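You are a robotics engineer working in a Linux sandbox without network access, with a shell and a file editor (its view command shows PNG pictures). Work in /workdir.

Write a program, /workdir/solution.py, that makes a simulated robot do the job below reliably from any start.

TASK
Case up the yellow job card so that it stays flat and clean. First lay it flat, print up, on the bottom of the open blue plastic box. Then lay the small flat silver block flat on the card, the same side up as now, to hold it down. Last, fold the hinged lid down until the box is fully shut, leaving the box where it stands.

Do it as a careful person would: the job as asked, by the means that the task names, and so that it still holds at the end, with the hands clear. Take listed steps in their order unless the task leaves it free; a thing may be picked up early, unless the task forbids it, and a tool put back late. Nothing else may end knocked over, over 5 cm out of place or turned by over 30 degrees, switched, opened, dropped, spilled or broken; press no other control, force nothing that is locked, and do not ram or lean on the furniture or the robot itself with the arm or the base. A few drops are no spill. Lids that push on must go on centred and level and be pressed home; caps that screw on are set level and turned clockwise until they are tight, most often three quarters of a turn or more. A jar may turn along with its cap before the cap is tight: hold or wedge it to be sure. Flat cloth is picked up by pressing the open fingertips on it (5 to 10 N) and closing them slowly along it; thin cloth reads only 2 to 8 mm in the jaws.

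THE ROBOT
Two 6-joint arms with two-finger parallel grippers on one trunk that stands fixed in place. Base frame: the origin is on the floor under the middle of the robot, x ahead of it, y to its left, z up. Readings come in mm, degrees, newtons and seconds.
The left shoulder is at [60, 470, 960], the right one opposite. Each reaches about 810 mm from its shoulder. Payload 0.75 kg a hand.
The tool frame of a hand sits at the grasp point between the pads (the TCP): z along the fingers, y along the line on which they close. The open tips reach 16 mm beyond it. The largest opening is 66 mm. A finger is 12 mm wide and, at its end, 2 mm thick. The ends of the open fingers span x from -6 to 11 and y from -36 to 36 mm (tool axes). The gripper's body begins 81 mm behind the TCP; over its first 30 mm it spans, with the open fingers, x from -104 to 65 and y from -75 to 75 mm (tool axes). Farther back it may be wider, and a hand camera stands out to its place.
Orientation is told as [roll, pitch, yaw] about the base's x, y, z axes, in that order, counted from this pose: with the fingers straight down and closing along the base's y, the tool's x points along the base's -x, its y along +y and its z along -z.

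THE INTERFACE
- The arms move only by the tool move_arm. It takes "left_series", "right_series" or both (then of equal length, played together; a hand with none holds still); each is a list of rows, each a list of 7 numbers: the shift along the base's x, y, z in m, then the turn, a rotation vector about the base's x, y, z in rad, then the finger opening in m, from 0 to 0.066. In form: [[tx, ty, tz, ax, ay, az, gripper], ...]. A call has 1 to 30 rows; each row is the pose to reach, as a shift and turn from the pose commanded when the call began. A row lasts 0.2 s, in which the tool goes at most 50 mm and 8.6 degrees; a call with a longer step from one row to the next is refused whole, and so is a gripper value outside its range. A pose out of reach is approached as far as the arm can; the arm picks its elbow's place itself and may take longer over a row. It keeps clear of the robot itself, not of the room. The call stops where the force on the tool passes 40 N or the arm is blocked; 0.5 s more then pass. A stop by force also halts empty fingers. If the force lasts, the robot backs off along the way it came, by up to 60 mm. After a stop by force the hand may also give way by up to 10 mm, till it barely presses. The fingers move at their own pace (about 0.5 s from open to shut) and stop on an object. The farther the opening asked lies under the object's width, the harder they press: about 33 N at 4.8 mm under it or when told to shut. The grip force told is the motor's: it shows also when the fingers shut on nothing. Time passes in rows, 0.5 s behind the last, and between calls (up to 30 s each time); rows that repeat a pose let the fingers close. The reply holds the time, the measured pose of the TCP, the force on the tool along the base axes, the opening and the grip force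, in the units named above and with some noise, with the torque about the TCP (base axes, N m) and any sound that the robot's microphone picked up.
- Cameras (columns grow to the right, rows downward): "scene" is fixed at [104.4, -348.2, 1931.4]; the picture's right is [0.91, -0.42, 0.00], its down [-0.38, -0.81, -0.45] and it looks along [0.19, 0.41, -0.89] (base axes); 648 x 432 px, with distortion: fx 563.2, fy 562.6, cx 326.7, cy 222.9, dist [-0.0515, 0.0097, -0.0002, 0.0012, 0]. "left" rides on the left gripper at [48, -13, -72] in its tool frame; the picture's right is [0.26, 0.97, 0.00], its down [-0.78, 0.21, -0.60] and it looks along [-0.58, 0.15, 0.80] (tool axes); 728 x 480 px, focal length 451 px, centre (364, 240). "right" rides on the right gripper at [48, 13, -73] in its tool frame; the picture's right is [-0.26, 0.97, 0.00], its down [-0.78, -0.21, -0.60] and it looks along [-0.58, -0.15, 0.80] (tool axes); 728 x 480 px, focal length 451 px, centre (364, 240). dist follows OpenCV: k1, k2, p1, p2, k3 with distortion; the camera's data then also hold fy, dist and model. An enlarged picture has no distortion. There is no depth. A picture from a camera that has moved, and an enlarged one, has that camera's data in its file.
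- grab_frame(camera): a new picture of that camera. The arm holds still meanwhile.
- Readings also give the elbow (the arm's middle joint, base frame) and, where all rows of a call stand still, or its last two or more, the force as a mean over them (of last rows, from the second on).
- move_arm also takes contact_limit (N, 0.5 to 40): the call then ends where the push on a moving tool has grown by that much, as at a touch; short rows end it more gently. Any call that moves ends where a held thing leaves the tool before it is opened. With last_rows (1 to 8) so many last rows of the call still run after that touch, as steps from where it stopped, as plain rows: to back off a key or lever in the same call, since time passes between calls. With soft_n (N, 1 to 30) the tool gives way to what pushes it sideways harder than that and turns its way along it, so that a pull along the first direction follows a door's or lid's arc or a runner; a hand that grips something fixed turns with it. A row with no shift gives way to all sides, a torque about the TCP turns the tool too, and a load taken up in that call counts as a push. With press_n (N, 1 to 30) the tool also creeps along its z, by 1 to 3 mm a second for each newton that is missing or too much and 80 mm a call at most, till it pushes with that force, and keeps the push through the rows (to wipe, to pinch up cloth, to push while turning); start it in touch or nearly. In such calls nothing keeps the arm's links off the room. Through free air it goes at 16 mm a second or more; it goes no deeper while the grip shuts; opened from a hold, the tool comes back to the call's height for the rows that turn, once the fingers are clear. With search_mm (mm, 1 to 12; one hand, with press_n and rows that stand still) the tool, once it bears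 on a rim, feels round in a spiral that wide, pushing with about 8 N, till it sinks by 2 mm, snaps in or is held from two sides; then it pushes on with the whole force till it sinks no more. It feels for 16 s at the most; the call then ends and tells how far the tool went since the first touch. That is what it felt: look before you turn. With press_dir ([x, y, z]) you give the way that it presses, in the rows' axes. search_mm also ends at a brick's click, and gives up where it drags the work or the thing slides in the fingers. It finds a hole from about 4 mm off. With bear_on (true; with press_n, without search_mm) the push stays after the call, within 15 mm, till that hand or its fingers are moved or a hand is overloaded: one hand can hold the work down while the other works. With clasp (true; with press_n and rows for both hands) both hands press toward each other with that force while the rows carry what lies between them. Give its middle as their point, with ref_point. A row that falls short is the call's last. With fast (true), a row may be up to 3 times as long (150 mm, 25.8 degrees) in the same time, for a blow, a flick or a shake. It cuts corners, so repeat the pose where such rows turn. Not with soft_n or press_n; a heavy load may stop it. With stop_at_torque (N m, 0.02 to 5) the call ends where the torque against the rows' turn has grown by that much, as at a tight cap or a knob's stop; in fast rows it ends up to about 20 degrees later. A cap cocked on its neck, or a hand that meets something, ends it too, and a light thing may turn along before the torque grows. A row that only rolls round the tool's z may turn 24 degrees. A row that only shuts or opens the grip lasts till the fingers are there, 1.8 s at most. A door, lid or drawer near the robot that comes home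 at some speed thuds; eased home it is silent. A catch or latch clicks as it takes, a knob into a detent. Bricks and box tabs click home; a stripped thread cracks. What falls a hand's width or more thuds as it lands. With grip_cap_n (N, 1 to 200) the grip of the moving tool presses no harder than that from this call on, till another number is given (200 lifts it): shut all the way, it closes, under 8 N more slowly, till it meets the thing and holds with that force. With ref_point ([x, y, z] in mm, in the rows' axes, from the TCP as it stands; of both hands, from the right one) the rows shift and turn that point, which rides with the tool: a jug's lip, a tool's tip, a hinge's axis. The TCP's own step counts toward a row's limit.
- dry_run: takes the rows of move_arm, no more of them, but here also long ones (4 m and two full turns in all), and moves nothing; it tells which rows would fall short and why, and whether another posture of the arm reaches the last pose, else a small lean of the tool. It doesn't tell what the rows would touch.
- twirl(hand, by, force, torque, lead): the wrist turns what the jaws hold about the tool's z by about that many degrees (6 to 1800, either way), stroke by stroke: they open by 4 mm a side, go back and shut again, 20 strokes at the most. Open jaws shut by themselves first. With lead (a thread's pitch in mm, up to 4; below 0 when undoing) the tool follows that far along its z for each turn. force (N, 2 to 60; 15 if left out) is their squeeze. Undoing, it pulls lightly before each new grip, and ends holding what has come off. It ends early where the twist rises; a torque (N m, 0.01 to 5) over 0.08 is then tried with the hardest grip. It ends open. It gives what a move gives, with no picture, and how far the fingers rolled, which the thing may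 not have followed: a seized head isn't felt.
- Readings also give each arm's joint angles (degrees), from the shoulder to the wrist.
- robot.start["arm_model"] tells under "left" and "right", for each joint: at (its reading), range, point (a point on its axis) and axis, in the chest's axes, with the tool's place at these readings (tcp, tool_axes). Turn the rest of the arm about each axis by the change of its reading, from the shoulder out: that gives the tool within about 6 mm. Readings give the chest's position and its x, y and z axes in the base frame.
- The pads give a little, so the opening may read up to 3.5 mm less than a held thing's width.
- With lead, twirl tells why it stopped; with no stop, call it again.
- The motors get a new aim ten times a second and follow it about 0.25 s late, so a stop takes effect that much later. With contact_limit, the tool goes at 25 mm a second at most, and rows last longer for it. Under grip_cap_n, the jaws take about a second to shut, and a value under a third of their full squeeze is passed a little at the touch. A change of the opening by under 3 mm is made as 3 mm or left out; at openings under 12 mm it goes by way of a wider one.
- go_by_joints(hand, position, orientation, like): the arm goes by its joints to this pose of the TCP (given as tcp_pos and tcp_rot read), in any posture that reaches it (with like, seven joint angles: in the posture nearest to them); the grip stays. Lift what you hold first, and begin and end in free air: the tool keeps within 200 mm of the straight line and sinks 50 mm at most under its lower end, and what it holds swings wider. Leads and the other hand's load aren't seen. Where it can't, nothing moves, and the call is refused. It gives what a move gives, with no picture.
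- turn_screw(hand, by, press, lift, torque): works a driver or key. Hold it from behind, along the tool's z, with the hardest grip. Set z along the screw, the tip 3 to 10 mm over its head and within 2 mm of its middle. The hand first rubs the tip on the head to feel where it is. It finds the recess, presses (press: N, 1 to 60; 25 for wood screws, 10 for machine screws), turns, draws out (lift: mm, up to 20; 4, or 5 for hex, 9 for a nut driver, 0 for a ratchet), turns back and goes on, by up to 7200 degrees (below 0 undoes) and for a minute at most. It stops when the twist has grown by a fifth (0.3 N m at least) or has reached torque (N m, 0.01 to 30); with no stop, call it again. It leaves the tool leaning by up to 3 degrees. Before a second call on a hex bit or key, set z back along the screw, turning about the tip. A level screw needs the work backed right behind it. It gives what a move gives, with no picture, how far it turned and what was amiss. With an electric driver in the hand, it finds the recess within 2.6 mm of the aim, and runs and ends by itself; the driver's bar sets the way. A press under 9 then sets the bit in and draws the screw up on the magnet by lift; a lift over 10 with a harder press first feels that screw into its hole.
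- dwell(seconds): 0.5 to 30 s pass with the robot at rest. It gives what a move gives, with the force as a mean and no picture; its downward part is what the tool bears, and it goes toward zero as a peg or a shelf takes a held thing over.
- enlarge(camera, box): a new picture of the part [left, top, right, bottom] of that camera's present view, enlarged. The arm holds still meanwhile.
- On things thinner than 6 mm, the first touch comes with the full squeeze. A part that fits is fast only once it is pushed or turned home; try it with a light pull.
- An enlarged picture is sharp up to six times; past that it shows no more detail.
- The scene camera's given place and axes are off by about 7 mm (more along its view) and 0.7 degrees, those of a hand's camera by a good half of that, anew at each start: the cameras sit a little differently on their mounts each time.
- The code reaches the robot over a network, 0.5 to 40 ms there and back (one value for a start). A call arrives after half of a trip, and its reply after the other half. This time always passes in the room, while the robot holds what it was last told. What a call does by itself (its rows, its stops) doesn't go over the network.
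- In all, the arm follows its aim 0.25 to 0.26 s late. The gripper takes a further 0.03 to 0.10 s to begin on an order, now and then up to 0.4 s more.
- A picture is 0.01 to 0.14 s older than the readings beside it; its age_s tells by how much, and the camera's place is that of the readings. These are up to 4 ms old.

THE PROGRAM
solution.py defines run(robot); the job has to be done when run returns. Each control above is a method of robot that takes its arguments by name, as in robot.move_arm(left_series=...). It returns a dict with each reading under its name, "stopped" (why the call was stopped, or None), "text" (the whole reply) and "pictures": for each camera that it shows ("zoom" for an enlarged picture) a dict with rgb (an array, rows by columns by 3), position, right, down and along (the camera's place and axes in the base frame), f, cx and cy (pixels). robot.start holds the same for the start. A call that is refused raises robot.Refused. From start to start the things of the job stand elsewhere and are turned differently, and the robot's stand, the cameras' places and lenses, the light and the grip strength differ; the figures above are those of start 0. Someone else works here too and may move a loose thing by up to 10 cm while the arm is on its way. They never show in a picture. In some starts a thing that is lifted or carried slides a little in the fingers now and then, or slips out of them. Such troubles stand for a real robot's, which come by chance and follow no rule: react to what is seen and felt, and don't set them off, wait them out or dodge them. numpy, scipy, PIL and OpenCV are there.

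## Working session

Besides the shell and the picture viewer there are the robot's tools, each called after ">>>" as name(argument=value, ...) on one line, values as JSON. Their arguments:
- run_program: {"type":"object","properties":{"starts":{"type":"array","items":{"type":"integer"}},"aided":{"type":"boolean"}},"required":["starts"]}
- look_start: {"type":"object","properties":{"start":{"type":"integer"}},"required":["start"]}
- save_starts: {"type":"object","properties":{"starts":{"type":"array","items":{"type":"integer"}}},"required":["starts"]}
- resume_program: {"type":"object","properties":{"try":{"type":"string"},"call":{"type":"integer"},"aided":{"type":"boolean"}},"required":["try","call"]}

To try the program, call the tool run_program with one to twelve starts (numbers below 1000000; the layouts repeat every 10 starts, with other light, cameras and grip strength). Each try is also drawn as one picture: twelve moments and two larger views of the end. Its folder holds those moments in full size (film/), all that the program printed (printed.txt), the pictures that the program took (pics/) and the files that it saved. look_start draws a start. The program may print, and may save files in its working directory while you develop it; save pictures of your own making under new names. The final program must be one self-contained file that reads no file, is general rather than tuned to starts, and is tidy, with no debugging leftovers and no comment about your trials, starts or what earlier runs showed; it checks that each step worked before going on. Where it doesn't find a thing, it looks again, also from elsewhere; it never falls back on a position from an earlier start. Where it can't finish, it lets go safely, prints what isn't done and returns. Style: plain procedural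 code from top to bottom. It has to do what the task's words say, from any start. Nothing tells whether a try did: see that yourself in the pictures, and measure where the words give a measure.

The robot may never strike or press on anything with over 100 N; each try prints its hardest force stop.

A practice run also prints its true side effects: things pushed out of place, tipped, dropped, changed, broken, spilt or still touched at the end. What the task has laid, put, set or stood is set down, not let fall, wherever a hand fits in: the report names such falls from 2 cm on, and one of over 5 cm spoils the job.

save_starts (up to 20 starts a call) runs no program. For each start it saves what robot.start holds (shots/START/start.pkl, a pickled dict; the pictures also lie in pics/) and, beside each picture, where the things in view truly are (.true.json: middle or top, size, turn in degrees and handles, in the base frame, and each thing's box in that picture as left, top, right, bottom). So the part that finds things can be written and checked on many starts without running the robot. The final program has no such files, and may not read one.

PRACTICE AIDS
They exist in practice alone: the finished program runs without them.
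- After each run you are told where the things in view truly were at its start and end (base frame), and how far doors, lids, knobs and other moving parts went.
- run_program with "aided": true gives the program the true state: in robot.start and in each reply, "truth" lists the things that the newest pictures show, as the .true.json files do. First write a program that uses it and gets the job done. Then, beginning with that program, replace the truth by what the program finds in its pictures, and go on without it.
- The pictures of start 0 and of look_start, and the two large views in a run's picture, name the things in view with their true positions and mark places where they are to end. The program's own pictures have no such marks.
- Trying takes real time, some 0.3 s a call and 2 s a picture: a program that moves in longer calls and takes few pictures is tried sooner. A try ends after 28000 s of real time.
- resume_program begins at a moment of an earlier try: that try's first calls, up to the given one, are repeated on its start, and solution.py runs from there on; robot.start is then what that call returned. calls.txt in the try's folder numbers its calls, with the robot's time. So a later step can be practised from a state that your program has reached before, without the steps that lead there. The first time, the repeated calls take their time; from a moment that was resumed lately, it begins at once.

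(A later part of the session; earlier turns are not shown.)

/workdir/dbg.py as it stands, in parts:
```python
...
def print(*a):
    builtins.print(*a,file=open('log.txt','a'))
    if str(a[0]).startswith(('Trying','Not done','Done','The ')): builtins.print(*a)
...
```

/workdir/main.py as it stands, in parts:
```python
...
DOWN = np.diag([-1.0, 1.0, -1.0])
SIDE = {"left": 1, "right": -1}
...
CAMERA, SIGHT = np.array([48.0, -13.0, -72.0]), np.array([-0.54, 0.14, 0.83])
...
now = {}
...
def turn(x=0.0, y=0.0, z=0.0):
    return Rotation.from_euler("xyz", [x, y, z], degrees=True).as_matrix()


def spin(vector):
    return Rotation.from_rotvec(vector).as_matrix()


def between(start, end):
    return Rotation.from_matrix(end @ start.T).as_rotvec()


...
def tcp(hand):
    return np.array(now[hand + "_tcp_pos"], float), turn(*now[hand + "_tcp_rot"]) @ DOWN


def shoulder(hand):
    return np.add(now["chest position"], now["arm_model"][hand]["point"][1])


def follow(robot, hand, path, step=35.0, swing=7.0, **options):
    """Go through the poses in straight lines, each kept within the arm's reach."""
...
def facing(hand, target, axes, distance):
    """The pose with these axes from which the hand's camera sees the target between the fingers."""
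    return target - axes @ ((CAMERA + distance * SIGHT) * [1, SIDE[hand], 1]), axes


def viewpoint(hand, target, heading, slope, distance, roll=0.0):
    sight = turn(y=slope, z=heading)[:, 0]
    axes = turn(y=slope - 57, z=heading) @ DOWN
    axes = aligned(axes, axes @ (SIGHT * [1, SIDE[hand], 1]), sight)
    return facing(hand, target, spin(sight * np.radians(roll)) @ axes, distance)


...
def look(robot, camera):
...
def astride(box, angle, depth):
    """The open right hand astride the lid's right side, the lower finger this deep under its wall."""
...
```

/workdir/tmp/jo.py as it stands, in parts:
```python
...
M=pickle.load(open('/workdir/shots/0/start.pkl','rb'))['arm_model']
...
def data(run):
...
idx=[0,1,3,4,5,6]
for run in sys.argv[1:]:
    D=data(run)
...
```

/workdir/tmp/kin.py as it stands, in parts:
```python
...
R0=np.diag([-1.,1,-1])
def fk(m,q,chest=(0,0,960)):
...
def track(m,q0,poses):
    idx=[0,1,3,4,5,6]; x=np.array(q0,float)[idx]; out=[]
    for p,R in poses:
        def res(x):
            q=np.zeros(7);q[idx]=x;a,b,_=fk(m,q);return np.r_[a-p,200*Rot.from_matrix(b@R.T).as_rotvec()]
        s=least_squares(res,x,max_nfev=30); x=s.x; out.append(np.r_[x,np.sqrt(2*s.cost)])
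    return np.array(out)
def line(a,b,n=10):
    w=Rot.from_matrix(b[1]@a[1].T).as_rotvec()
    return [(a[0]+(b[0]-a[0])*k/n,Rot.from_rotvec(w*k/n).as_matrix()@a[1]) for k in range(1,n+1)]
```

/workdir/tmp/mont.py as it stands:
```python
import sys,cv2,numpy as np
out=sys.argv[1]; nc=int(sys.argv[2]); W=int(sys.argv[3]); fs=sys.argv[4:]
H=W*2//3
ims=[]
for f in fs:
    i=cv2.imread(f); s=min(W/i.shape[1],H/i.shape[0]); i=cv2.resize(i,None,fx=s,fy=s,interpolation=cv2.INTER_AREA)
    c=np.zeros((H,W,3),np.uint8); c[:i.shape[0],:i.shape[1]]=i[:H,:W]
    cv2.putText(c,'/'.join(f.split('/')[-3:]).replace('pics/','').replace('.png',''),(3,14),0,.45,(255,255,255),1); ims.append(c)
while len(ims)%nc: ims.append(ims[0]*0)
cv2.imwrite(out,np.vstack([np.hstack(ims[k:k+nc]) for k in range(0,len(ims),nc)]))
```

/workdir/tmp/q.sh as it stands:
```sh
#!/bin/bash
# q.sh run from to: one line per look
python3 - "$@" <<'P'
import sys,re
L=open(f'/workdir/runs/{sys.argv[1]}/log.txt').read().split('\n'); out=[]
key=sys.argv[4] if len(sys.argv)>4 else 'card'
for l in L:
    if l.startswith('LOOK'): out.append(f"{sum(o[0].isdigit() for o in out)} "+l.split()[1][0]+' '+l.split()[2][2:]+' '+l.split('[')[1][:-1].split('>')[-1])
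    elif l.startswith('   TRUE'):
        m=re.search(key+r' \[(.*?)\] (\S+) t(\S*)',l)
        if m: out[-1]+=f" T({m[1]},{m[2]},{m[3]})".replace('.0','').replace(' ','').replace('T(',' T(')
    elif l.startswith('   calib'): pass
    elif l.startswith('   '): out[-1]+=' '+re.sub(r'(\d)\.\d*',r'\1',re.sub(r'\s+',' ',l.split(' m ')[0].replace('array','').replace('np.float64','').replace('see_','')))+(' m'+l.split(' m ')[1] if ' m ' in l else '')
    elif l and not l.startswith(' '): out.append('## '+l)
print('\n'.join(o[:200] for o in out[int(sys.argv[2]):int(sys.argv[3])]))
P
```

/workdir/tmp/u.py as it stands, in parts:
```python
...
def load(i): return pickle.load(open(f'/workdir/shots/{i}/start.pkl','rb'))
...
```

```bash
cd /workdir
cat > stress.py <<'E'


# ---- emulate other joint offsets
_I=[0,1,3,4,5,6]
def _fk(m,q):
    R=np.eye(3);t=np.zeros(3);A=[];P=[]
    for i in _I:
        a=np.array(m['axis'][i]);a=a/np.linalg.norm(a);p=np.array(m['point'][i])
        A.append(R@a);P.append(R@p+t)
        r=spin(a*np.radians(q[i]-m['at'][i])); t=t+R@(p-r@p);R=R@r
    e=R@np.array(m['tcp'])+t
    return e,R@np.array(m['tool_axes']).T,np.array([np.r_[np.cross(a,e-p),200*a] for a,p in zip(A,P)]).T
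def _ik(m,q,p,R):
    q=q.copy()
    for _ in range(6):
        a,b,J=_fk(m,q); e=np.r_[p-a,200*between(b,R)]
        if np.abs(e).max()<0.02: break
        q[_I]+=np.degrees(np.linalg.solve(J.T@J+25*np.eye(6),J.T@e))
    return q
class Bent:
    def __init__(s,robot):
        s.r=robot; s.Refused=robot.Refused; s.m=robot.start['arm_model']; s.d={}; s.q={}
        rg=np.random.default_rng(int(robot.start['pictures']['scene']['rgb'].sum()))
        for h in SIDE:
            d=np.zeros(7); d[4]=rg.choice([-1,1])*rg.uniform(4,7); d[5]=rg.normal()*2; d[6]=rg.normal()*2
            J=_fk(s.m[h],np.array([0,0,0,90,0,90,0.]))[2][:3]
            d[[0,1,3]]=-np.linalg.solve(J[:,:3],J[:,3:]@d[4:]); s.d[h]=d
            builtins.print('bent',h,-d[_I]); print('bent',h,-d[_I])
        s.start=s.fix(robot.start)
    def fix(s,r):
        r=dict(r); r['pictures']=dict(r.get('pictures') or {})
        for h in SIDE:
            q=np.array(r[h+'_joint angles'],float); s.q[h]=q
            a,A,_=_fk(s.m[h],q); b,B,_=_fk(s.m[h],q+s.d[h]); D=B@A.T
            p=np.array(r[h+'_tcp_pos'],float); r[h+'_tcp_pos']=p+b-a
            r[h+'_tcp_rot']=Rotation.from_matrix(D@turn(*r[h+'_tcp_rot'])).as_euler('xyz',degrees=True)
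            r[h+'_joint angles']=q+s.d[h]
            if h in r['pictures']:
                c=dict(r['pictures'][h]); c['position']=p+b-a+D@(c['position']-p)
                for k in('right','down','along'): c[k]=D@c[k]
                r['pictures'][h]=c
        return r
    def grab_frame(s,**k): return s.fix(s.r.grab_frame(**k))
    def move_arm(s,**k):
        for h in SIDE:
            if h+'_series' in k:
                m,d=s.m[h],s.d[h]; q=s.q[h]+d; p,R,_=_fk(m,q); a,A,_=_fk(m,q-d); rows=[]
                for row in k[h+'_series']:
                    P,Q=p+1000*np.array(row[:3]),spin(row[3:6])@R
                    q=_ik(m,q,P,Q); c,C,_=_fk(m,q); b,B,_=_fk(m,q-d)
                    rows.append([*map(float,(b+P-c-a)/1000),*map(float,between(A,Q@C.T@B)),row[6]])
                k[h+'_series']=rows
        return s.fix(s.r.move_arm(**k))
_run=run
def run(robot): _run(Bent(robot))
E
cat main.py dbg.py stress.py > solution.py; python3 -c "
import solution as s,pickle,numpy as np
class R:
    Refused=Exception; start=pickle.load(open('shots/1/start.pkl','rb'))
    def move_arm(self,**k): print(np.round(np.array(k['right_series'])*1000,1)); return self.start
b=s.Bent(R()); print(b.start['right_tcp_pos'],b.start['right_tcp_rot']); b.move_arm(right_series=[[0,0,0,0,0,0,0],[.03,0,0,0,0,0,0],[.03,0,0,.1,0,0,0]])"; rm -f log.txt
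```

```text
bent left [-3.2  0.6 -0.8  5.8  1.1 -0.9]
bent right [ 2.7  0.6 -0.7 -4.9  1.  -2.2]
[ 300.6 -465.  1157. ] [ 4.7 -0.2 -3.6]
[[  0.   -0.    0.    0.    0.   -0.    0. ]
 [ 30.1   1.4  -0.3  -0.3  -0.4   0.9   0. ]
 [ 29.4   1.4  -1.9 100.2   7.7   1.    0. ]]
```

>>> run_program(starts=[61,62,63,64,65,66,67,68], aided=true)

```text
start 61: the program crashed; ended at 5 s after 5 calls; force stops 0; side effects: none; picture: runs/023_start61/film.png
truly, at the start (base frame, mm): job card middle [440.0, -220.0, 901.0], turned -90.0 degrees; lunch box top [460.0, 20.0, 904.0], turned -90.0 degrees; gauge block middle [420.0, 230.0, 904.0], turned 0.0 degrees; lunch box lid middle [572.0, 20.0, 1010.0], turned to 105.0 degrees (shut 0.0, open 105.0); lunch box middle [460.0, 20.0, 921.0], turned -90.0 degrees
truly, at the end (base frame, mm): job card middle [440.0, -220.0, 901.0], turned -90.0 degrees; lunch box top [460.0, 20.0, 904.0], turned -90.0 degrees; gauge block middle [420.0, 230.0, 904.0], turned 0.0 degrees; lunch box lid middle [572.0, 20.0, 1010.0], turned to 105.0 degrees (shut 0.0, open 105.0); parts carton middle [460.0, 520.0, 935.0], turned -88.0 degrees; rubber stamp middle [620.0, 200.0, 939.0], turned -90.0 degrees
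truly, parts that move: lunch box lid turns from 0 (shut) to 105 (open) degrees: 105 at the start, 105 to 105 on the way, 105 at the end
bent left [ 3.3  0.2 -0.3 -5.9  0.4  2.9]
bent right [-3.6 -0.6  0.8  6.4 -1.1 -1.4]
Traceback (most recent call last):
  File "solution.py", line 904, in run
    def run(robot): _run(Bent(robot))
                    ~~~~^^^^^^^^^^^^^
  File "solution.py", line 803, in run
    step(robot)
    ~~~~^^^^^^^
  File "solution.py", line 613, in put_card
    view, box = oversee(robot, find_box(robot))
                               ~~~~~~~~^^^^^^^
  File "solution.py", line 434, in find_box
    return search(robot, "box", lambda view: see_box(view, angles=LID_ANGLES))
  File "solution.py", line 421, in search
    thing = see(look(robot, "scene"))
                ~~~~^^^^^^^^^^^^^^^^
  File "solution.py", line 836, in look
    m=mount.get(camera); v=_look(robot,camera)
                           ~~~~~^^^^^^^^^^^^^^
  File "solution.py", line 254, in look
    now.update(robot.grab_frame(camera=camera))
               ~~~~~~~~~~~~~~~~^^^^^^^^^^^^^^^
  File "solution.py", line 892, in grab_frame
    def grab_frame(s,**k): return s.fix(s.r.grab_frame(**k))
                                  ~~~~~^^^^^^^^^^^^^^^^^^^^^
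  File "solution.py", line 882, in fix
    q=np.array(r[h+'_joint angles'],float); s.q[h]=q
               ~^^^^^^^^^^^^^^^^^^^
KeyError: 'left_joint angles'

start 62: the program crashed; ended at 6 s after 5 calls; force stops 0; side effects: none; picture: runs/023_start62/film.png
truly, at the start (base frame, mm): job card middle [390.0, -270.0, 901.0], turned -90.0 degrees; lunch box top [410.0, -30.0, 904.0], turned -90.0 degrees; gauge block middle [370.0, 180.0, 904.0], turned 0.0 degrees; lunch box lid middle [522.0, -30.0, 1010.0], turned to 105.0 degrees (shut 0.0, open 105.0); lunch box middle [410.0, -30.0, 921.0], turned -90.0 degrees; rubber stamp middle [570.0, 150.0, 939.0], turned -90.0 degrees
truly, at the end (base frame, mm): job card middle [390.0, -270.0, 901.0], turned -90.0 degrees; lunch box top [410.0, -30.0, 904.0], turned -90.0 degrees; gauge block middle [370.0, 180.0, 904.0], turned 0.0 degrees; lunch box lid middle [522.0, -30.0, 1010.0], turned to 105.0 degrees (shut 0.0, open 105.0); parts carton middle [410.0, 470.0, 935.0], turned -88.0 degrees; parts carton middle [410.0, 730.0, 935.0], turned -90.0 degrees; rubber stamp middle [570.0, 150.0, 939.0], turned -90.0 degrees
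truly, parts that move: lunch box lid turns from 0 (shut) to 105 (open) degrees: 105 at the start, 105 to 105 on the way, 105 at the end
bent left [-3.4 -1.3  1.5  6.1 -2.2 -0.2]
bent right [ 2.3  0.1 -0.1 -4.1  0.1  2.3]
Traceback (most recent call last):
  File "solution.py", line 904, in run
    def run(robot): _run(Bent(robot))
                    ~~~~^^^^^^^^^^^^^
  File "solution.py", line 803, in run
    step(robot)
    ~~~~^^^^^^^
  File "solution.py", line 613, in put_card
    view, box = oversee(robot, find_box(robot))
                               ~~~~~~~~^^^^^^^
  File "solution.py", line 434, in find_box
    return search(robot, "box", lambda view: see_box(view, angles=LID_ANGLES))
  File "solution.py", line 421, in search
    thing = see(look(robot, "scene"))
                ~~~~^^^^^^^^^^^^^^^^
  File "solution.py", line 836, in look
    m=mount.get(camera); v=_look(robot,camera)
                           ~~~~~^^^^^^^^^^^^^^
  File "solution.py", line 254, in look
    now.update(robot.grab_frame(camera=camera))
               ~~~~~~~~~~~~~~~~^^^^^^^^^^^^^^^
  File "solution.py", line 892, in grab_frame
    def grab_frame(s,**k): return s.fix(s.r.grab_frame(**k))
                                  ~~~~~^^^^^^^^^^^^^^^^^^^^^
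  File "solution.py", line 882, in fix
    q=np.array(r[h+'_joint angles'],float); s.q[h]=q
               ~^^^^^^^^^^^^^^^^^^^
KeyError: 'left_joint angles'

start 63: the program crashed; ended at 5 s after 5 calls; force stops 0; side effects: none; picture: runs/023_start63/film.png
truly, at the start (base frame, mm): job card middle [390.0, -270.0, 901.0], turned -90.0 degrees; lunch box top [410.0, -30.0, 904.0], turned -90.0 degrees; gauge block middle [370.0, 180.0, 904.0], turned 0.0 degrees; lunch box lid middle [522.0, -30.0, 1010.0], turned to 105.0 degrees (shut 0.0, open 105.0); parts carton middle [410.0, 470.0, 935.0], turned -88.0 degrees; lunch box middle [410.0, -30.0, 921.0], turned -90.0 degrees; parts carton middle [410.0, 730.0, 935.0], turned -90.0 degrees
truly, at the end (base frame, mm): job card middle [390.0, -270.0, 901.0], turned -90.0 degrees; lunch box top [410.0, -30.0, 904.0], turned -90.0 degrees; gauge block middle [370.0, 180.0, 904.0], turned 0.0 degrees; lunch box lid middle [522.0, -30.0, 1010.0], turned to 105.0 degrees (shut 0.0, open 105.0); parts carton middle [410.0, 470.0, 935.0], turned -88.0 degrees; parts carton middle [410.0, 730.0, 935.0], turned -90.0 degrees; rubber stamp middle [570.0, 150.0, 939.0], turned -90.0 degrees
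truly, parts that move: lunch box lid turns from 0 (shut) to 105 (open) degrees: 105 at the start, 105 to 105 on the way, 105 at the end
bent left [-2.4 -2.1  2.5  4.3 -3.5  0.5]
bent right [-3.8 -0.5  0.6  6.9 -0.9  3.2]
Traceback (most recent call last):
  File "solution.py", line 904, in run
    def run(robot): _run(Bent(robot))
                    ~~~~^^^^^^^^^^^^^
  File "solution.py", line 803, in run
    step(robot)
    ~~~~^^^^^^^
  File "solution.py", line 613, in put_card
    view, box = oversee(robot, find_box(robot))
                               ~~~~~~~~^^^^^^^
  File "solution.py", line 434, in find_box
    return search(robot, "box", lambda view: see_box(view, angles=LID_ANGLES))
  File "solution.py", line 421, in search
    thing = see(look(robot, "scene"))
                ~~~~^^^^^^^^^^^^^^^^
  File "solution.py", line 836, in look
    m=mount.get(camera); v=_look(robot,camera)
                           ~~~~~^^^^^^^^^^^^^^
  File "solution.py", line 254, in look
    now.update(robot.grab_frame(camera=camera))
               ~~~~~~~~~~~~~~~~^^^^^^^^^^^^^^^
  File "solution.py", line 892, in grab_frame
    def grab_frame(s,**k): return s.fix(s.r.grab_frame(**k))
                                  ~~~~~^^^^^^^^^^^^^^^^^^^^^
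  File "solution.py", line 882, in fix
    q=np.array(r[h+'_joint angles'],float); s.q[h]=q
               ~^^^^^^^^^^^^^^^^^^^
KeyError: 'left_joint angles'

start 64: the program crashed; ended at 6 s after 5 calls; force stops 0; side effects: none; picture: runs/023_start64/film.png
truly, at the start (base frame, mm): job card middle [440.0, -220.0, 901.0], turned -90.0 degrees; lunch box top [460.0, 20.0, 904.0], turned -90.0 degrees; gauge block middle [420.0, 230.0, 904.0], turned 0.0 degrees; lunch box lid middle [572.0, 20.0, 1010.0], turned to 105.0 degrees (shut 0.0, open 105.0); lunch box middle [460.0, 20.0, 921.0], turned -90.0 degrees; rubber stamp middle [620.0, 200.0, 939.0], turned -90.0 degrees
truly, at the end (base frame, mm): job card middle [440.0, -220.0, 901.0], turned -90.0 degrees; lunch box top [460.0, 20.0, 904.0], turned -90.0 degrees; gauge block middle [420.0, 230.0, 904.0], turned 0.0 degrees; lunch box lid middle [572.0, 20.0, 1010.0], turned to 105.0 degrees (shut 0.0, open 105.0); parts carton middle [460.0, 520.0, 935.0], turned -88.0 degrees; rubber stamp middle [620.0, 200.0, 939.0], turned -90.0 degrees
truly, parts that move: lunch box lid turns from 0 (shut) to 105 (open) degrees: 105 at the start, 105 to 105 on the way, 105 at the end
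bent left [-3.9 -0.3  0.4  7.  -0.5 -3. ]
bent right [-3.2 -0.   0.   5.7 -0.1  3. ]
Traceback (most recent call last):
  File "solution.py", line 904, in run
    def run(robot): _run(Bent(robot))
                    ~~~~^^^^^^^^^^^^^
  File "solution.py", line 803, in run
    step(robot)
    ~~~~^^^^^^^
  File "solution.py", line 613, in put_card
    view, box = oversee(robot, find_box(robot))
                               ~~~~~~~~^^^^^^^
  File "solution.py", line 434, in find_box
    return search(robot, "box", lambda view: see_box(view, angles=LID_ANGLES))
  File "solution.py", line 421, in search
    thing = see(look(robot, "scene"))
                ~~~~^^^^^^^^^^^^^^^^
  File "solution.py", line 836, in look
    m=mount.get(camera); v=_look(robot,camera)
                           ~~~~~^^^^^^^^^^^^^^
  File "solution.py", line 254, in look
    now.update(robot.grab_frame(camera=camera))
               ~~~~~~~~~~~~~~~~^^^^^^^^^^^^^^^
  File "solution.py", line 892, in grab_frame
    def grab_frame(s,**k): return s.fix(s.r.grab_frame(**k))
                                  ~~~~~^^^^^^^^^^^^^^^^^^^^^
  File "solution.py", line 882, in fix
    q=np.array(r[h+'_joint angles'],float); s.q[h]=q
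               ~^^^^^^^^^^^^^^^^^^^
KeyError: 'left_joint angles'

start 65: the program crashed; ended at 7 s after 5 calls; force stops 0; side effects: none; picture: runs/023_start65/film.png
truly, at the start (base frame, mm): job card middle [440.0, -220.0, 901.0], turned -90.0 degrees; lunch box top [460.0, 20.0, 904.0], turned -90.0 degrees; gauge block middle [420.0, 230.0, 904.0], turned 0.0 degrees; lunch box lid middle [572.0, 20.0, 1010.0], turned to 105.0 degrees (shut 0.0, open 105.0); lunch box middle [460.0, 20.0, 921.0], turned -90.0 degrees
truly, at the end (base frame, mm): job card middle [440.0, -220.0, 901.0], turned -90.0 degrees; lunch box top [460.0, 20.0, 904.0], turned -90.0 degrees; gauge block middle [420.0, 230.0, 904.0], turned 0.0 degrees; lunch box lid middle [572.0, 20.0, 1010.0], turned to 105.0 degrees (shut 0.0, open 105.0); parts carton middle [460.0, 520.0, 935.0], turned -88.0 degrees; rubber stamp middle [620.0, 200.0, 939.0], turned -90.0 degrees
truly, parts that move: lunch box lid turns from 0 (shut) to 105 (open) degrees: 105 at the start, 105 to 105 on the way, 105 at the end
bent left [-2.3  1.  -1.2  4.1  1.7 -3.1]
bent right [-2.4  0.8 -0.9  4.3  1.3  0.9]
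Traceback (most recent call last):
  File "solution.py", line 904, in run
    def run(robot): _run(Bent(robot))
                    ~~~~^^^^^^^^^^^^^
  File "solution.py", line 803, in run
    step(robot)
    ~~~~^^^^^^^
  File "solution.py", line 613, in put_card
    view, box = oversee(robot, find_box(robot))
                               ~~~~~~~~^^^^^^^
  File "solution.py", line 434, in find_box
    return search(robot, "box", lambda view: see_box(view, angles=LID_ANGLES))
  File "solution.py", line 421, in search
    thing = see(look(robot, "scene"))
                ~~~~^^^^^^^^^^^^^^^^
  File "solution.py", line 836, in look
    m=mount.get(camera); v=_look(robot,camera)
                           ~~~~~^^^^^^^^^^^^^^
  File "solution.py", line 254, in look
    now.update(robot.grab_frame(camera=camera))
               ~~~~~~~~~~~~~~~~^^^^^^^^^^^^^^^
  File "solution.py", line 892, in grab_frame
    def grab_frame(s,**k): return s.fix(s.r.grab_frame(**k))
                                  ~~~~~^^^^^^^^^^^^^^^^^^^^^
  File "solution.py", line 882, in fix
    q=np.array(r[h+'_joint angles'],float); s.q[h]=q
               ~^^^^^^^^^^^^^^^^^^^
KeyError: 'left_joint angles'

start 66: the program crashed; ended at 5 s after 5 calls; force stops 0; side effects: none; picture: runs/023_start66/film.png
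truly, at the start (base frame, mm): job card middle [440.0, -220.0, 901.0], turned -90.0 degrees; lunch box top [460.0, 20.0, 904.0], turned -90.0 degrees; gauge block middle [420.0, 230.0, 904.0], turned 0.0 degrees; lunch box lid middle [572.0, 20.0, 1010.0], turned to 105.0 degrees (shut 0.0, open 105.0); lunch box middle [460.0, 20.0, 921.0], turned -90.0 degrees; rubber stamp middle [620.0, 200.0, 939.0], turned -90.0 degrees
truly, at the end (base frame, mm): job card middle [440.0, -220.0, 901.0], turned -90.0 degrees; lunch box top [460.0, 20.0, 904.0], turned -90.0 degrees; gauge block middle [420.0, 230.0, 904.0], turned 0.0 degrees; lunch box lid middle [572.0, 20.0, 1010.0], turned to 105.0 degrees (shut 0.0, open 105.0); parts carton middle [460.0, 520.0, 935.0], turned -88.0 degrees
truly, parts that move: lunch box lid turns from 0 (shut) to 105 (open) degrees: 105 at the start, 105 to 105 on the way, 105 at the end
bent left [ 2.3 -0.2  0.3 -4.2 -0.4 -0.2]
bent right [-3.7 -1.1  1.3  6.6 -1.9 -0.7]
Traceback (most recent call last):
  File "solution.py", line 904, in run
    def run(robot): _run(Bent(robot))
                    ~~~~^^^^^^^^^^^^^
  File "solution.py", line 803, in run
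    step(robot)
    ~~~~^^^^^^^
  File "solution.py", line 613, in put_card
    view, box = oversee(robot, find_box(robot))
                               ~~~~~~~~^^^^^^^
  File "solution.py", line 434, in find_box
    return search(robot, "box", lambda view: see_box(view, angles=LID_ANGLES))
  File "solution.py", line 421, in search
    thing = see(look(robot, "scene"))
                ~~~~^^^^^^^^^^^^^^^^
  File "solution.py", line 836, in look
    m=mount.get(camera); v=_look(robot,camera)
                           ~~~~~^^^^^^^^^^^^^^
  File "solution.py", line 254, in look
    now.update(robot.grab_frame(camera=camera))
               ~~~~~~~~~~~~~~~~^^^^^^^^^^^^^^^
  File "solution.py", line 892, in grab_frame
    def grab_frame(s,**k): return s.fix(s.r.grab_frame(**k))
                                  ~~~~~^^^^^^^^^^^^^^^^^^^^^
  File "solution.py", line 882, in fix
    q=np.array(r[h+'_joint angles'],float); s.q[h]=q
               ~^^^^^^^^^^^^^^^^^^^
KeyError: 'left_joint angles'

start 67: the program crashed; ended at 5 s after 5 calls; force stops 0; side effects: none; picture: runs/023_start67/film.png
truly, at the start (base frame, mm): job card middle [440.0, -220.0, 901.0], turned -90.0 degrees; lunch box top [460.0, 20.0, 904.0], turned -90.0 degrees; gauge block middle [420.0, 230.0, 904.0], turned 0.0 degrees; lunch box lid middle [572.0, 20.0, 1010.0], turned to 105.0 degrees (shut 0.0, open 105.0); lunch box middle [460.0, 20.0, 921.0], turned -90.0 degrees
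truly, at the end (base frame, mm): job card middle [440.0, -220.0, 901.0], turned -90.0 degrees; lunch box top [460.0, 20.0, 904.0], turned -90.0 degrees; gauge block middle [420.0, 230.0, 904.0], turned 0.0 degrees; lunch box lid middle [572.0, 20.0, 1010.0], turned to 105.0 degrees (shut 0.0, open 105.0); parts carton middle [460.0, 520.0, 935.0], turned -88.0 degrees; rubber stamp middle [620.0, 200.0, 939.0], turned -90.0 degrees
truly, parts that move: lunch box lid turns from 0 (shut) to 105 (open) degrees: 105 at the start, 105 to 105 on the way, 105 at the end
bent left [-3.6  0.7 -0.8  6.6  1.2  1.7]
bent right [-3.5  0.5 -0.6  6.3  0.8  1.6]
Traceback (most recent call last):
  File "solution.py", line 904, in run
    def run(robot): _run(Bent(robot))
                    ~~~~^^^^^^^^^^^^^
  File "solution.py", line 803, in run
    step(robot)
    ~~~~^^^^^^^
  File "solution.py", line 613, in put_card
    view, box = oversee(robot, find_box(robot))
                               ~~~~~~~~^^^^^^^
  File "solution.py", line 434, in find_box
    return search(robot, "box", lambda view: see_box(view, angles=LID_ANGLES))
  File "solution.py", line 421, in search
    thing = see(look(robot, "scene"))
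                ~~~~^^^^^^^^^^^^^^^^
  File "solution.py", line 836, in look
    m=mount.get(camera); v=_look(robot,camera)
                           ~~~~~^^^^^^^^^^^^^^
  File "solution.py", line 254, in look
    now.update(robot.grab_frame(camera=camera))
               ~~~~~~~~~~~~~~~~^^^^^^^^^^^^^^^
  File "solution.py", line 892, in grab_frame
    def grab_frame(s,**k): return s.fix(s.r.grab_frame(**k))
                                  ~~~~~^^^^^^^^^^^^^^^^^^^^^
  File "solution.py", line 882, in fix
    q=np.array(r[h+'_joint angles'],float); s.q[h]=q
               ~^^^^^^^^^^^^^^^^^^^
KeyError: 'left_joint angles'

start 68: the program crashed; ended at 5 s after 5 calls; force stops 0; side effects: none; picture: runs/023_start68/film.png
truly, at the start (base frame, mm): job card middle [440.0, -220.0, 901.0], turned -90.0 degrees; lunch box top [460.0, 20.0, 904.0], turned -90.0 degrees; gauge block middle [420.0, 230.0, 904.0], turned 0.0 degrees; lunch box lid middle [572.0, 20.0, 1010.0], turned to 105.0 degrees (shut 0.0, open 105.0); lunch box middle [460.0, 20.0, 921.0], turned -90.0 degrees
truly, at the end (base frame, mm): job card middle [440.0, -220.0, 901.0], turned -90.0 degrees; lunch box top [460.0, 20.0, 904.0], turned -90.0 degrees; gauge block middle [420.0, 230.0, 904.0], turned 0.0 degrees; lunch box lid middle [572.0, 20.0, 1010.0], turned to 105.0 degrees (shut 0.0, open 105.0); parts carton middle [460.0, 520.0, 935.0], turned -88.0 degrees; rubber stamp middle [620.0, 200.0, 939.0], turned -90.0 degrees
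truly, parts that move: lunch box lid turns from 0 (shut) to 105 (open) degrees: 105 at the start, 105 to 105 on the way, 105 at the end
bent left [ 2.8  1.5 -1.8 -5.   2.6 -2.5]
bent right [-2.9 -1.4  1.6  5.3 -2.3 -0.5]
Traceback (most recent call last):
  File "solution.py", line 904, in run
    def run(robot): _run(Bent(robot))
                    ~~~~^^^^^^^^^^^^^
  File "solution.py", line 803, in run
    step(robot)
    ~~~~^^^^^^^
  File "solution.py", line 613, in put_card
    view, box = oversee(robot, find_box(robot))
                               ~~~~~~~~^^^^^^^
  File "solution.py", line 434, in find_box
    return search(robot, "box", lambda view: see_box(view, angles=LID_ANGLES))
  File "solution.py", line 421, in search
    thing = see(look(robot, "scene"))
                ~~~~^^^^^^^^^^^^^^^^
  File "solution.py", line 836, in look
    m=mount.get(camera); v=_look(robot,camera)
                           ~~~~~^^^^^^^^^^^^^^
  File "solution.py", line 254, in look
    now.update(robot.grab_frame(camera=camera))
               ~~~~~~~~~~~~~~~~^^^^^^^^^^^^^^^
  File "solution.py", line 892, in grab_frame
    def grab_frame(s,**k): return s.fix(s.r.grab_frame(**k))
                                  ~~~~~^^^^^^^^^^^^^^^^^^^^^
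  File "solution.py", line 882, in fix
    q=np.array(r[h+'_joint angles'],float); s.q[h]=q
               ~^^^^^^^^^^^^^^^^^^^
KeyError: 'left_joint angles'
```

```bash
cd /workdir && python3 - <<'E'
s=open('stress.py').read()
s=s.replace("q=np.array(r[h+'_joint angles'],float); s.q[h]=q","q=np.array(r.get(h+'_joint angles',s.q.get(h)),float); s.q[h]=q; had=h+'_tcp_pos' in r")
s=s.replace("""            p=np.array(r[h+'_tcp_pos'],float); r[h+'_tcp_pos']=p+b-a
            r[h+'_tcp_rot']=Rotation.from_matrix(D@turn(*r[h+'_tcp_rot'])).as_euler('xyz',degrees=True)
""","""            p=s.p[h]=np.array(r[h+'_tcp_pos'],float) if had else s.p[h]
            if had:
                r[h+'_tcp_pos']=p+b-a
                r[h+'_tcp_rot']=Rotation.from_matrix(D@turn(*r[h+'_tcp_rot'])).as_euler('xyz',degrees=True)
""").replace("s.q={}","s.q={}; s.p={}").replace("rg.choice([-1,1])*","rg.choice([-1,1],p=[.3,.7] if h=='right' else [.5,.5])*")
s=s.replace("builtins.print('bent',h,-d[_I]); ","")
open('stress.py','w').write(s)
E
cat main.py dbg.py stress.py > solution.py
```

```text
(no output)
```

>>> run_program(starts=[61], aided=true)

```text
start 61: the program ran to its end; ended at 245 s after 191 calls; force stops 0; side effects: none; picture: runs/024_start61/film.png
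truly, at the start (base frame, mm): job card middle [440.0, -220.0, 901.0], turned -90.0 degrees; lunch box top [460.0, 20.0, 904.0], turned -90.0 degrees; gauge block middle [420.0, 230.0, 904.0], turned 0.0 degrees; lunch box lid middle [572.0, 20.0, 1010.0], turned to 105.0 degrees (shut 0.0, open 105.0); lunch box middle [460.0, 20.0, 921.0], turned -90.0 degrees
truly, at the end (base frame, mm): job card middle [440.0, -429.0, 901.0], turned -87.0 degrees; lunch box top [460.0, 20.0, 904.0], turned -90.0 degrees; gauge block middle [420.0, 230.0, 904.0], turned 0.0 degrees; lunch box lid middle [572.0, 20.0, 1010.0], turned to 105.0 degrees (shut 0.0, open 105.0); parts carton middle [460.0, 520.0, 935.0], turned -88.0 degrees; rubber stamp middle [620.0, 200.0, 939.0], turned -90.0 degrees
truly, parts that move: lunch box lid turns from 0 (shut) to 105 (open) degrees: 105 at the start, 105 to 105 on the way, 105 at the end; stamps drawer slides from 0 (shut) to 368 (open) mm: 0 at the start, 0 to 0 on the way, 0 at the end; job clock mode dial turns from 0 (shut) to 70 (open) degrees: -0 at the start, -0 to -0 on the way, -0 at the end
Trying to lay the card in the box: the right camera lost sight of the card
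Trying to lay the card in the box: the right camera lost sight of the card
Trying to lay the card in the box: the right camera lost sight of the card
Trying to lay the card in the box: the right camera lost sight of the card
Trying to lay the card in the box: the right camera lost sight of the card
Trying to lay the card in the box: the right camera lost sight of the card
Not done: lay the card in the box; lay the block on the card; shut the lid
```

```bash
cd /workdir && head -2 runs/024_start61/log.txt; tmp/q.sh 024_start61 0 22 | cut -c1-220; python3 tmp/mont.py tmp/a.png 3 500 $(ls runs/024_start61/pics/*right.png | sed -n '8,10p')
```

```text
bent left [-3.3  0.2 -0.3  5.9  0.4  2.9]
bent right [ 2.5 -0.8  1.  -4.5 -1.4  1.7]
## bent left [-3.3  0.2 -0.3  5.9  0.4  2.9]
## bent right [ 2.5 -0.8  1.  -4.5 -1.4  1.7]
0 s 5.4 search T(440,-220,901,-90,0)  box [474 32 912] yaw -0 lean [-0 0] m0.90 105.0
1 l 8.5 observe T(440,-220,901,-90,0)  box [442 5 877] yaw -2 lean [ 7 -2] m0.67 105.0
2 l 10.4 observe T(440,-220,901,-90,0)  box [436 6 876] yaw -4 lean [ 7 -3] m0.55 105.0  card_in None
3 s 14.3 search T(440,-220,901,-90,0)  card [ 438 -243 911] yaw -0 lean [ 1 -0] m0.94 
4 r 16.7 slide_to_edge T(440,-220,901,-90,0)  card [ 430 -219 897] yaw -3 lean [2 4] m0.88   edge (([ 430, -439, 897]), (-1))
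5 r 19.2 drag T(440,-220,901,-90,0)  card [ 438 -229 901] yaw -6 lean [3 6] m0.94 
6 r 21.1 drag T(440,-220,901,-90,0)  card [ 440 -225 899] yaw -7 lean [4 5] m0.68 
7 r 24.7 drag T(441,-219,901,-90,0)  card [ 441 -225 900 ] yaw -7 lean [4 5] m0.67 
8 r 33.0 slide_to_edge T(442,-388,901,-86,0)  card [ 418 -377 892] yaw -0 lean [2 0] m0.90   edge (([ 418, -436, 892]), (-1))
9 r 35.6 drag T(442,-388,901,-86,0)  card [ 438 -395 901] yaw -4 lean [5 4] m0.93 
10 r 39.1 drag T(442,-388,901,-86,0)  card [ 440 -390 899] yaw -5 lean [5 3] m0.69 
11 r 42.8 drag T(443,-388,901,-86,0)  card [ 441 -390 898] yaw -5 lean [5 3] m0.63 
12 r 48.8 slide_to_edge T(440,-429,901,-87,0)  card [ 418 -416 891] yaw -2 lean [2 0] m0.89   edge (([ 418, -436, 891]), (-2))
13 l 51.9 observe T(440,-429,901,-87,0)  box [437 7 877] yaw -3 lean [ 7 -3] m0.53 105.0
14 r 56.8 take_card T(440,-429,901,-87,0)  card None
## Trying to lay the card in the box: the right camera lost sight of the card
15 s 65.3 search T(440,-429,901,-87,0)  box [474 29 911] yaw -0 lean [-0 0] m0.90 105.0
16 l 68.4 observe T(440,-429,901,-87,0)  box [441 6 877] yaw -2 lean [ 7 -2] m0.64 105.0
17 l 70.1 observe T(440,-429,901,-87,0)  box [436 6 876] yaw -4 lean [ 7 -3] m0.56 105.0  card_in None
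18 s 73.8 search T(440,-429,901,-87,0)  card None
```

View /workdir/tmp/a.png

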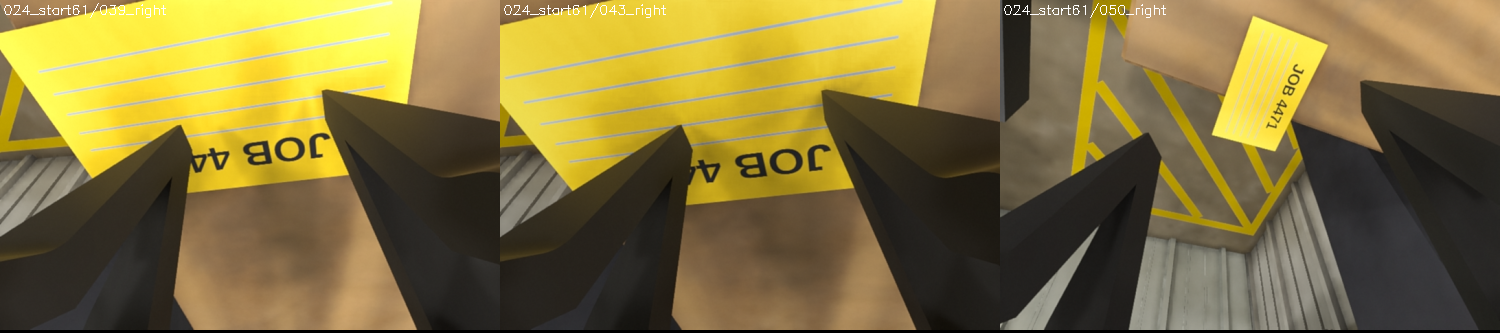

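```bash
cd /workdir/tmp && sed -i 's/^for run in sys.argv\[1:\]:/for run in (sys.argv[1:] if __name__=="__main__" else []):/' jo.py && cat > jo2.py <<'E'
from jo import *
for run in sys.argv[1:]:
    d=data(run)['right']; h='right'
    def res(x,raw=False):
        o=[]
        for q,p,R,w in d:
            qq=q.copy();qq[idx]+=x[:6];a,b,_=fk(M[h],qq); o.append(np.r_[a+x[6:9]-p,np.degrees(Rot.from_matrix(b@R.T).as_rotvec())*4])
        return np.array(o) if raw else np.r_[np.ravel(o),x[:6]*1.0,x[6:]*0.5]
    s=least_squares(res,np.zeros(9),loss='soft_l1',f_scale=4)
    print(run,s.x)
    for (q,p,R,w),r0,r in zip(d,res(s.x*0,1),res(s.x,1)):
        print(f'{w[:9]:9}',q[idx].round().astype(int),r0[:3].round().astype(int),(r0[3:]/4).round(1),'->',r[:3].round().astype(int),(r[3:]/4).round(1))
E
python3 jo2.py ../runs/022_start40 ../runs/022_start51 | sed 's/  */ /g'
```

```text
../runs/022_start40 [-3. -1. -0.7 9. -1.2 -1.3 -7.6 -5.3 -8. ]
slide_to_ [ 50 11 63 5 98 107] [ 21 -14 0] [-5.5 -2.7 -1.2] -> [ 8 -12 9] [ 2.3 1.8 -0.4]
drag [51 14 82 -4 87 55] [14 -7 -2] [-7.7 -4.8 2.1] -> [ 3 -2 0] [ 0.3 0.3 -0.4]
drag [45 27 78 -6 77 48] [ 8 -4 -2] [-6.9 -3.5 4.3] -> [2 0 0] [1.3 0.4 0.4]
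drag [45 27 79 -6 75 49] [ 8 -4 -1] [-6.2 -2.2 5.3] -> [2 0 1] [2.1 1.6 1.2]
slide_to_ [24 -5 82 7 98 81] [ 10 -22 -1] [-6.6 0.7 -0.7] -> [ 0 -14 6] [ 2.5 1.2 -0.3]
drag [ 28 -6 106 -3 84 33] [ 9 -13 -2] [-9.4 -1.3 3.2] -> [ 0 -2 -1] [-0.2 0.1 -0. ]
drag [ 25 11 103 -6 70 31] [ 5 -6 0] [-7.7 -1. 6.1] -> [0 0 0] [ 1.1 -0.4 0.9]
drag [ 25 11 103 -6 68 32] [ 5 -6 1] [-6.8 -0.2 7. ] -> [1 0 2] [1.9 0.3 1.7]
slide_to_ [17 -8 85 8 99 74] [ 5 -26 0] [-5.7 1.3 -1. ] -> [ -4 -18 8] [ 3.4 0.6 -0.7]
take_card [-43 28 116 56 112 -61] [-33 25 -4] [-3.4 5.2 10.6] -> [-15 -2 5] [-1.9 -0.7 -0.3]
take_card [-38 26 123 48 113 -67] [-20 26 -7] [-2.7 5.7 12.9] -> [ 2 8 -2] [-1. 0.2 1.7]
take_card [-33 26 120 51 112 -65] [-22 25 -8] [-3.3 5.6 12.6] -> [ 1 6 -2] [-1. 0.1 1.6]
sight_box [56 9 81 20 49 79] [ -1 10 -22] [-7.7 -4.7 1.9] -> [ 0 4 -4] [-0.5 0.3 -0.6]
sight_box [ 38 18 69 44 50 128] [-11 22 -31] [-9.1 -2.5 2.6] -> [-5 6 -4] [-0.6 -0.2 -0.1]
sight_box [61 14 75 13 52 81] [ 0 7 -18] [-7.1 -4.6 1.2] -> [ 1 3 -2] [-0.4 1. -0.9]
sight_box [60 14 76 14 52 79] [ -4 7 -26] [-6.8 -6.4 1.6] -> [-4 2 -9] [-0. -0.9 -0.7]
../runs/022_start51 [ 0.8 0.8 -0.6 -2.5 -1.1 -3.8 -5.9 -0.4 3.4]
slide_to_ [ 41 15 56 5 101 98] [-5 -1 -1] [ 0.9 1.9 -3.6] -> [-4 2 -1] [-0.5 -0.8 0. ]
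drag [40 12 87 3 84 43] [ 0 -2 2] [ 1.2 2.9 -4.9] -> [1 0 2] [-0. 0.7 -0. ]
drag [33 24 82 2 76 36] [ 0 -2 2] [ 1.5 2.2 -5.2] -> [ 0 -1 1] [ 0. 0.1 -0. ]
drag [33 25 82 2 73 36] [ 0 -2 1] [ 1.4 2.3 -5.3] -> [ 0 -1 1] [-0.1 0.2 -0.1]
slide_to_ [ 17 -2 79 8 100 76] [-7 5 -2] [ 1.1 0.6 -4. ] -> [-5 3 -1] [-1. -1.4 -0.2]
drag [ 17 -6 106 4 81 19] [0 1 2] [ 2.1 2.3 -5.2] -> [ 2 -1 3] [ 0. 0.6 -0.3]
drag [ 13 11 100 1 68 16] [-1 0 1] [ 1.9 1.5 -5.6] -> [ 0 -1 1] [-0.1 0.1 -0.1]
drag [ 13 12 102 1 66 15] [0 0 1] [ 2.1 1.6 -5.5] -> [ 1 -2 1] [0.1 0.3 0. ]
slide_to_ [ 12 -5 81 8 100 70] [-8 6 -2] [ 1.1 0.3 -3.7] -> [-6 3 -1] [-1.2 -1.5 0.1]
take_card [-42 32 108 58 114 -57] [12 -2 6] [ 2.3 2.7 -2.5] -> [ 4 0 -1] [ 0.3 0.2 -0.3]
take_card [-40 36 100 61 116 -52] [ 9 -2 7] [ 2.3 2.3 -2.4] -> [ 2 1 -1] [ 0.2 -0.1 -0.5]
sight_box [ 19 23 65 62 62 120] [ 5 -4 5] [ 3.2 5. -1.3] -> [ 3 0 -2] [ 0.2 0.6 -0. ]
sight_box [41 10 79 36 59 62] [ 4 -4 4] [ 2.1 5.3 -2.7] -> [ 2 -1 1] [0.3 0.5 0.1]
sight_box [40 13 75 34 61 64] [-4 -4 -2] [ 1.9 2.5 -2.4] -> [-5 -1 -5] [ 0.3 -2.1 0.4]
```

```bash
cd /workdir
cd tmp && cat > cv.py <<'E'
import sys; sys.path.insert(0,'/workdir')
import pickle,itertools,main
from main import *
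from kin import fk,track,line
np.set_printoptions(precision=1,suppress=True,linewidth=200)
S=pickle.load(open('/workdir/shots/0/start.pkl','rb')); now.update(S); M=S['arm_model']; idx=[0,1,3,4,5,6]
def Q(h,pose,prev=None):
    home=(shoulder(h)+[240,-60*SIDE[h],190],DOWN); q0=np.array([0,-19,0,91,0,108,0.]) 
    p,R,_=fk(M[h],q0); t=track(M[h],q0,line((p,R),home,3)+(line(home,prev,6)+line(prev,pose,10) if prev else line(home,pose,10)))
    q=np.zeros(7);q[idx]=t[-1,:6]; return q,t
def J(h,q):
    a,A,_=fk(M[h],q); o=[]
    for i in idx:
        qq=q.copy();qq[i]+=1;b,B,_=fk(M[h],qq);o.append(np.r_[b-a,np.degrees(between(A,B))])
    return np.array(o).T,a
if __name__=='__main__':
  for bp in ([410,70,900],[460,20,900],[410,-30,900]):
    box=dict(place=np.array(bp,float),yaw=0,level=np.eye(3))
    for ang in (15,105):
        t=box['place']+[10+ang/3,0,35+ang/4]; p,R=facing('right',t,astride(box,ang,0)[1],290+ang/3); s=R@(SIGHT*[1,-1,1])
        hd,sl=np.degrees(np.arctan2(s[1],s[0])),-np.degrees(np.arcsin(s[2]/np.linalg.norm(s))); R0=viewpoint('right',t,hd,sl,300)[1]
        print(ang,p,'heading %.0f slope %.0f roll %.0f'%(hd,sl,np.degrees(between(R0,R)@s)),Q('right',(p,R))[0])
    p,R=viewpoint('left',box['place']+[32,0,28],-71,64,340,-130); print('oversee',p,Q('left',(p,R))[0])
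E
python3 cv.py
```

```text
15 [ 320.6    0.7 1104.2] heading 33 slope 53 roll 73 [53.3  9.4  0.  81.5 28.  50.3 69.3]
105 [ 484.5  -73.8 1148. ] heading 102 slope 52 roll -153 [ 28.7  17.4   0.   73.2  62.1  54.2 116.9]
oversee [ 405.8  175.8 1154.4] [19.6  4.6  0.  83.4 55.3 79.3 66.3]
15 [ 370.6  -49.3 1104.2] heading 33 slope 53 roll 73 [43.3  8.5  0.  82.6 34.5 55.2 58.3]
105 [ 534.5 -123.8 1148. ] heading 102 slope 52 roll -153 [ 20.5  22.9   0.   64.8  63.   62.9 115.4]
oversee [ 455.8  125.8 1154.4] [23.5 18.3  0.  64.3 53.7 79.2 73.1]
15 [ 320.6  -99.3 1104.2] heading 33 slope 53 roll 73 [43.  -4.9  0.  99.2 35.9 52.9 55.8]
105 [ 484.5 -173.8 1148. ] heading 102 slope 52 roll -153 [ 16.3   9.6   0.   84.3  66.7  64.  107.2]
oversee [ 405.8   75.8 1154.4] [32.3 13.6  0.  71.1 51.8 70.9 76.8]
```

```bash
cd /workdir/tmp && cat > cv2.py <<'E'
from cv import *
h='right'
C={'A':(33,53,73),'B':(100,52,-155),'C':(35,55,0),'D':(71,64,130),'E':(75,35,100),'F':(60,40,60),'G':(90,45,135)}
for bp in ([410,70,900],[460,20,900],[410,-30,900]):
    b=np.array(bp,float)
    P={k:viewpoint(h,b+[32,0,40],*c[:2],340,c[2]) for k,c in C.items()}; Qs={k:Q(h,p)[0] for k,p in P.items()}
    if bp[1]!=20:
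        for k in P: print(k,P[k][0],Qs[k][idx],'wrist %.0f'%np.linalg.norm(P[k][0]-200*P[k][1][:,2]-shoulder(h)))
    key={'take':(b+[-30,-520,0],turn(x=90)@DOWN),'lay':(b+[-16,-35,70],turn(x=-30)@turn(z=-12)@turn(x=90)@DOWN),'steep':(b+[-16,-35,25],turn(y=-18)@turn(x=17)@turn(z=-8)@DOWN)}
    K={k:J(h,Q(h,p)[0])[0] for k,p in key.items()}
    for names in ('','A','D','AB','CD','CB','CG','ABC','CDE','CAG'):
        for home in (1,):
            rows=[np.c_[np.diag(1/np.array([2,1.5,1.5,4,2,2.5])),np.zeros((6,4))],np.c_[np.zeros((4,6)),np.diag(1/np.array([10,10,10,1.]))]]
            if home: rows.append(np.c_[J(h,np.array([20,0,0,90,0,90,20.]))[0][:3]/8,np.zeros((3,4))])
            for n in names:
                j,a=J(h,Qs[n]); B=np.zeros((6,4));B[:3,:3]=np.eye(3);B[:3,3]=np.radians(np.cross([0,0,1],a+[0,0,0]-b));B[5,3]=1
                rows.append(np.c_[j,-B]/np.array([4,4,4,.7,.7,.7])[:,None])
            A=np.vstack(rows); V=np.linalg.inv(A.T@A)[:6,:6]; sd=lambda m:np.sqrt(np.trace(m@V@m.T))
            if bp[1]==20: print(f'{names:4} sd',np.sqrt(np.diag(V)),'take %.0f %.1f | lay %.0f %.1f | lay->steep %.1f %.1f'%(sd(K['take'][:3]),sd(K['take'][3:]),sd(K['lay'][:3]),sd(K['lay'][3:]),sd((K['lay']-K['steep'])[:3]),sd((K['lay']-K['steep'])[3:])))
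E
python3 cv2.py
```

```text
Traceback (most recent call last):
  File "/workdir/tmp/cv2.py", line 1, in <module>
    from cv import *
  File "/workdir/tmp/cv.py", line 2, in <module>
    import pickle,itertools,main
  File "/workdir/main.py", line 6, in <module>
    import cv2
  File "/workdir/tmp/cv2.py", line 5, in <module>
    b=np.array(bp,float)
      ^^
NameError: name 'np' is not defined. Did you mean: 'bp'?
```

```bash
cd /workdir/tmp && mv cv2.py cov2.py && rm -rf __pycache__/cv2* && python3 cov2.py
```

```text
A [ 314.9  -13.9 1141.4] [52.7  6.7 77.8 26.2 56.4 71.9] wrist 506
B [ 468.   -83.7 1138.6] [ 28.9  13.   81.7  65.   51.2 111.7] wrist 495
C [ 324.4  -13.2 1147.4] [ 57.7  41.   11.2   6.7 118.3  22.1] wrist 642
D [ 405.8  -35.8 1166.4] [36.6 19.2 60.7 48.9 70.8 83.7] wrist 550
E [ 389.1 -130.5 1084.1] [22.2 14.5 93.1 74.3 80.8  7. ] wrist 458
F [ 346.3  -98.2 1102.2] [35.   7.4 85.4 47.2 73.5  9.3] wrist 483
G [ 442.1 -109.4 1117.7] [21.8 24.7 72.8 75.8 84.7 45.7] wrist 520
     sd [1.6 1.1 1.1 2.9 1.6 2.5] take 16 5.1 | lay 21 4.9 | lay->steep 11.7 3.0
A    sd [0.9 0.8 1.1 1.1 1.1 1.5] take 9 2.5 | lay 12 1.5 | lay->steep 5.4 1.9
D    sd [0.8 0.9 1.1 0.8 1.1 1.2] take 9 2.0 | lay 11 1.5 | lay->steep 5.1 1.7
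AB   sd [0.7 0.8 1.  0.7 0.9 1. ] take 7 1.7 | lay 10 1.2 | lay->steep 4.2 1.4
CD   sd [0.7 0.8 1.  0.6 0.8 0.8] take 8 1.5 | lay 10 1.3 | lay->steep 3.7 1.2
CB   sd [0.7 0.8 0.9 0.5 0.7 0.7] take 7 1.4 | lay 9 1.2 | lay->steep 3.3 1.1
CG   sd [0.7 0.8 0.9 0.5 0.7 0.7] take 7 1.2 | lay 9 1.3 | lay->steep 3.2 1.0
ABC  sd [0.7 0.7 0.8 0.5 0.7 0.7] take 7 1.3 | lay 9 1.1 | lay->steep 3.1 1.0
CDE  sd [0.7 0.8 0.9 0.4 0.6 0.6] take 7 1.1 | lay 9 1.1 | lay->steep 2.9 1.0
CAG  sd [0.6 0.7 0.8 0.4 0.6 0.6] take 7 1.1 | lay 9 1.1 | lay->steep 2.9 0.9
A [ 314.9 -113.9 1141.4] [41.8 -7.6 94.8 33.8 59.5 59.1] wrist 452
B [ 468.  -183.7 1138.6] [ 15.8   5.6  91.7  68.6  62.2 102.6] wrist 463
C [ 324.4 -113.2 1147.4] [ 50.7  20.   45.5   6.5 110.9  13.7] wrist 579
D [ 405.8 -135.8 1166.4] [25.   7.8 76.9 53.7 76.8 72.3] wrist 509
E [ 389.1 -230.5 1084.1] [ 8.6  9.7 99.9 70.2 92.5  1.1] wrist 433
F [ 346.3 -198.2 1102.2] [21.4 -1.6 96.7 48.6 82.1 -1.7] wrist 445
G [ 442.1 -209.4 1117.7] [ 9.9 19.1 81.5 73.9 95.3 39.6] wrist 495
```

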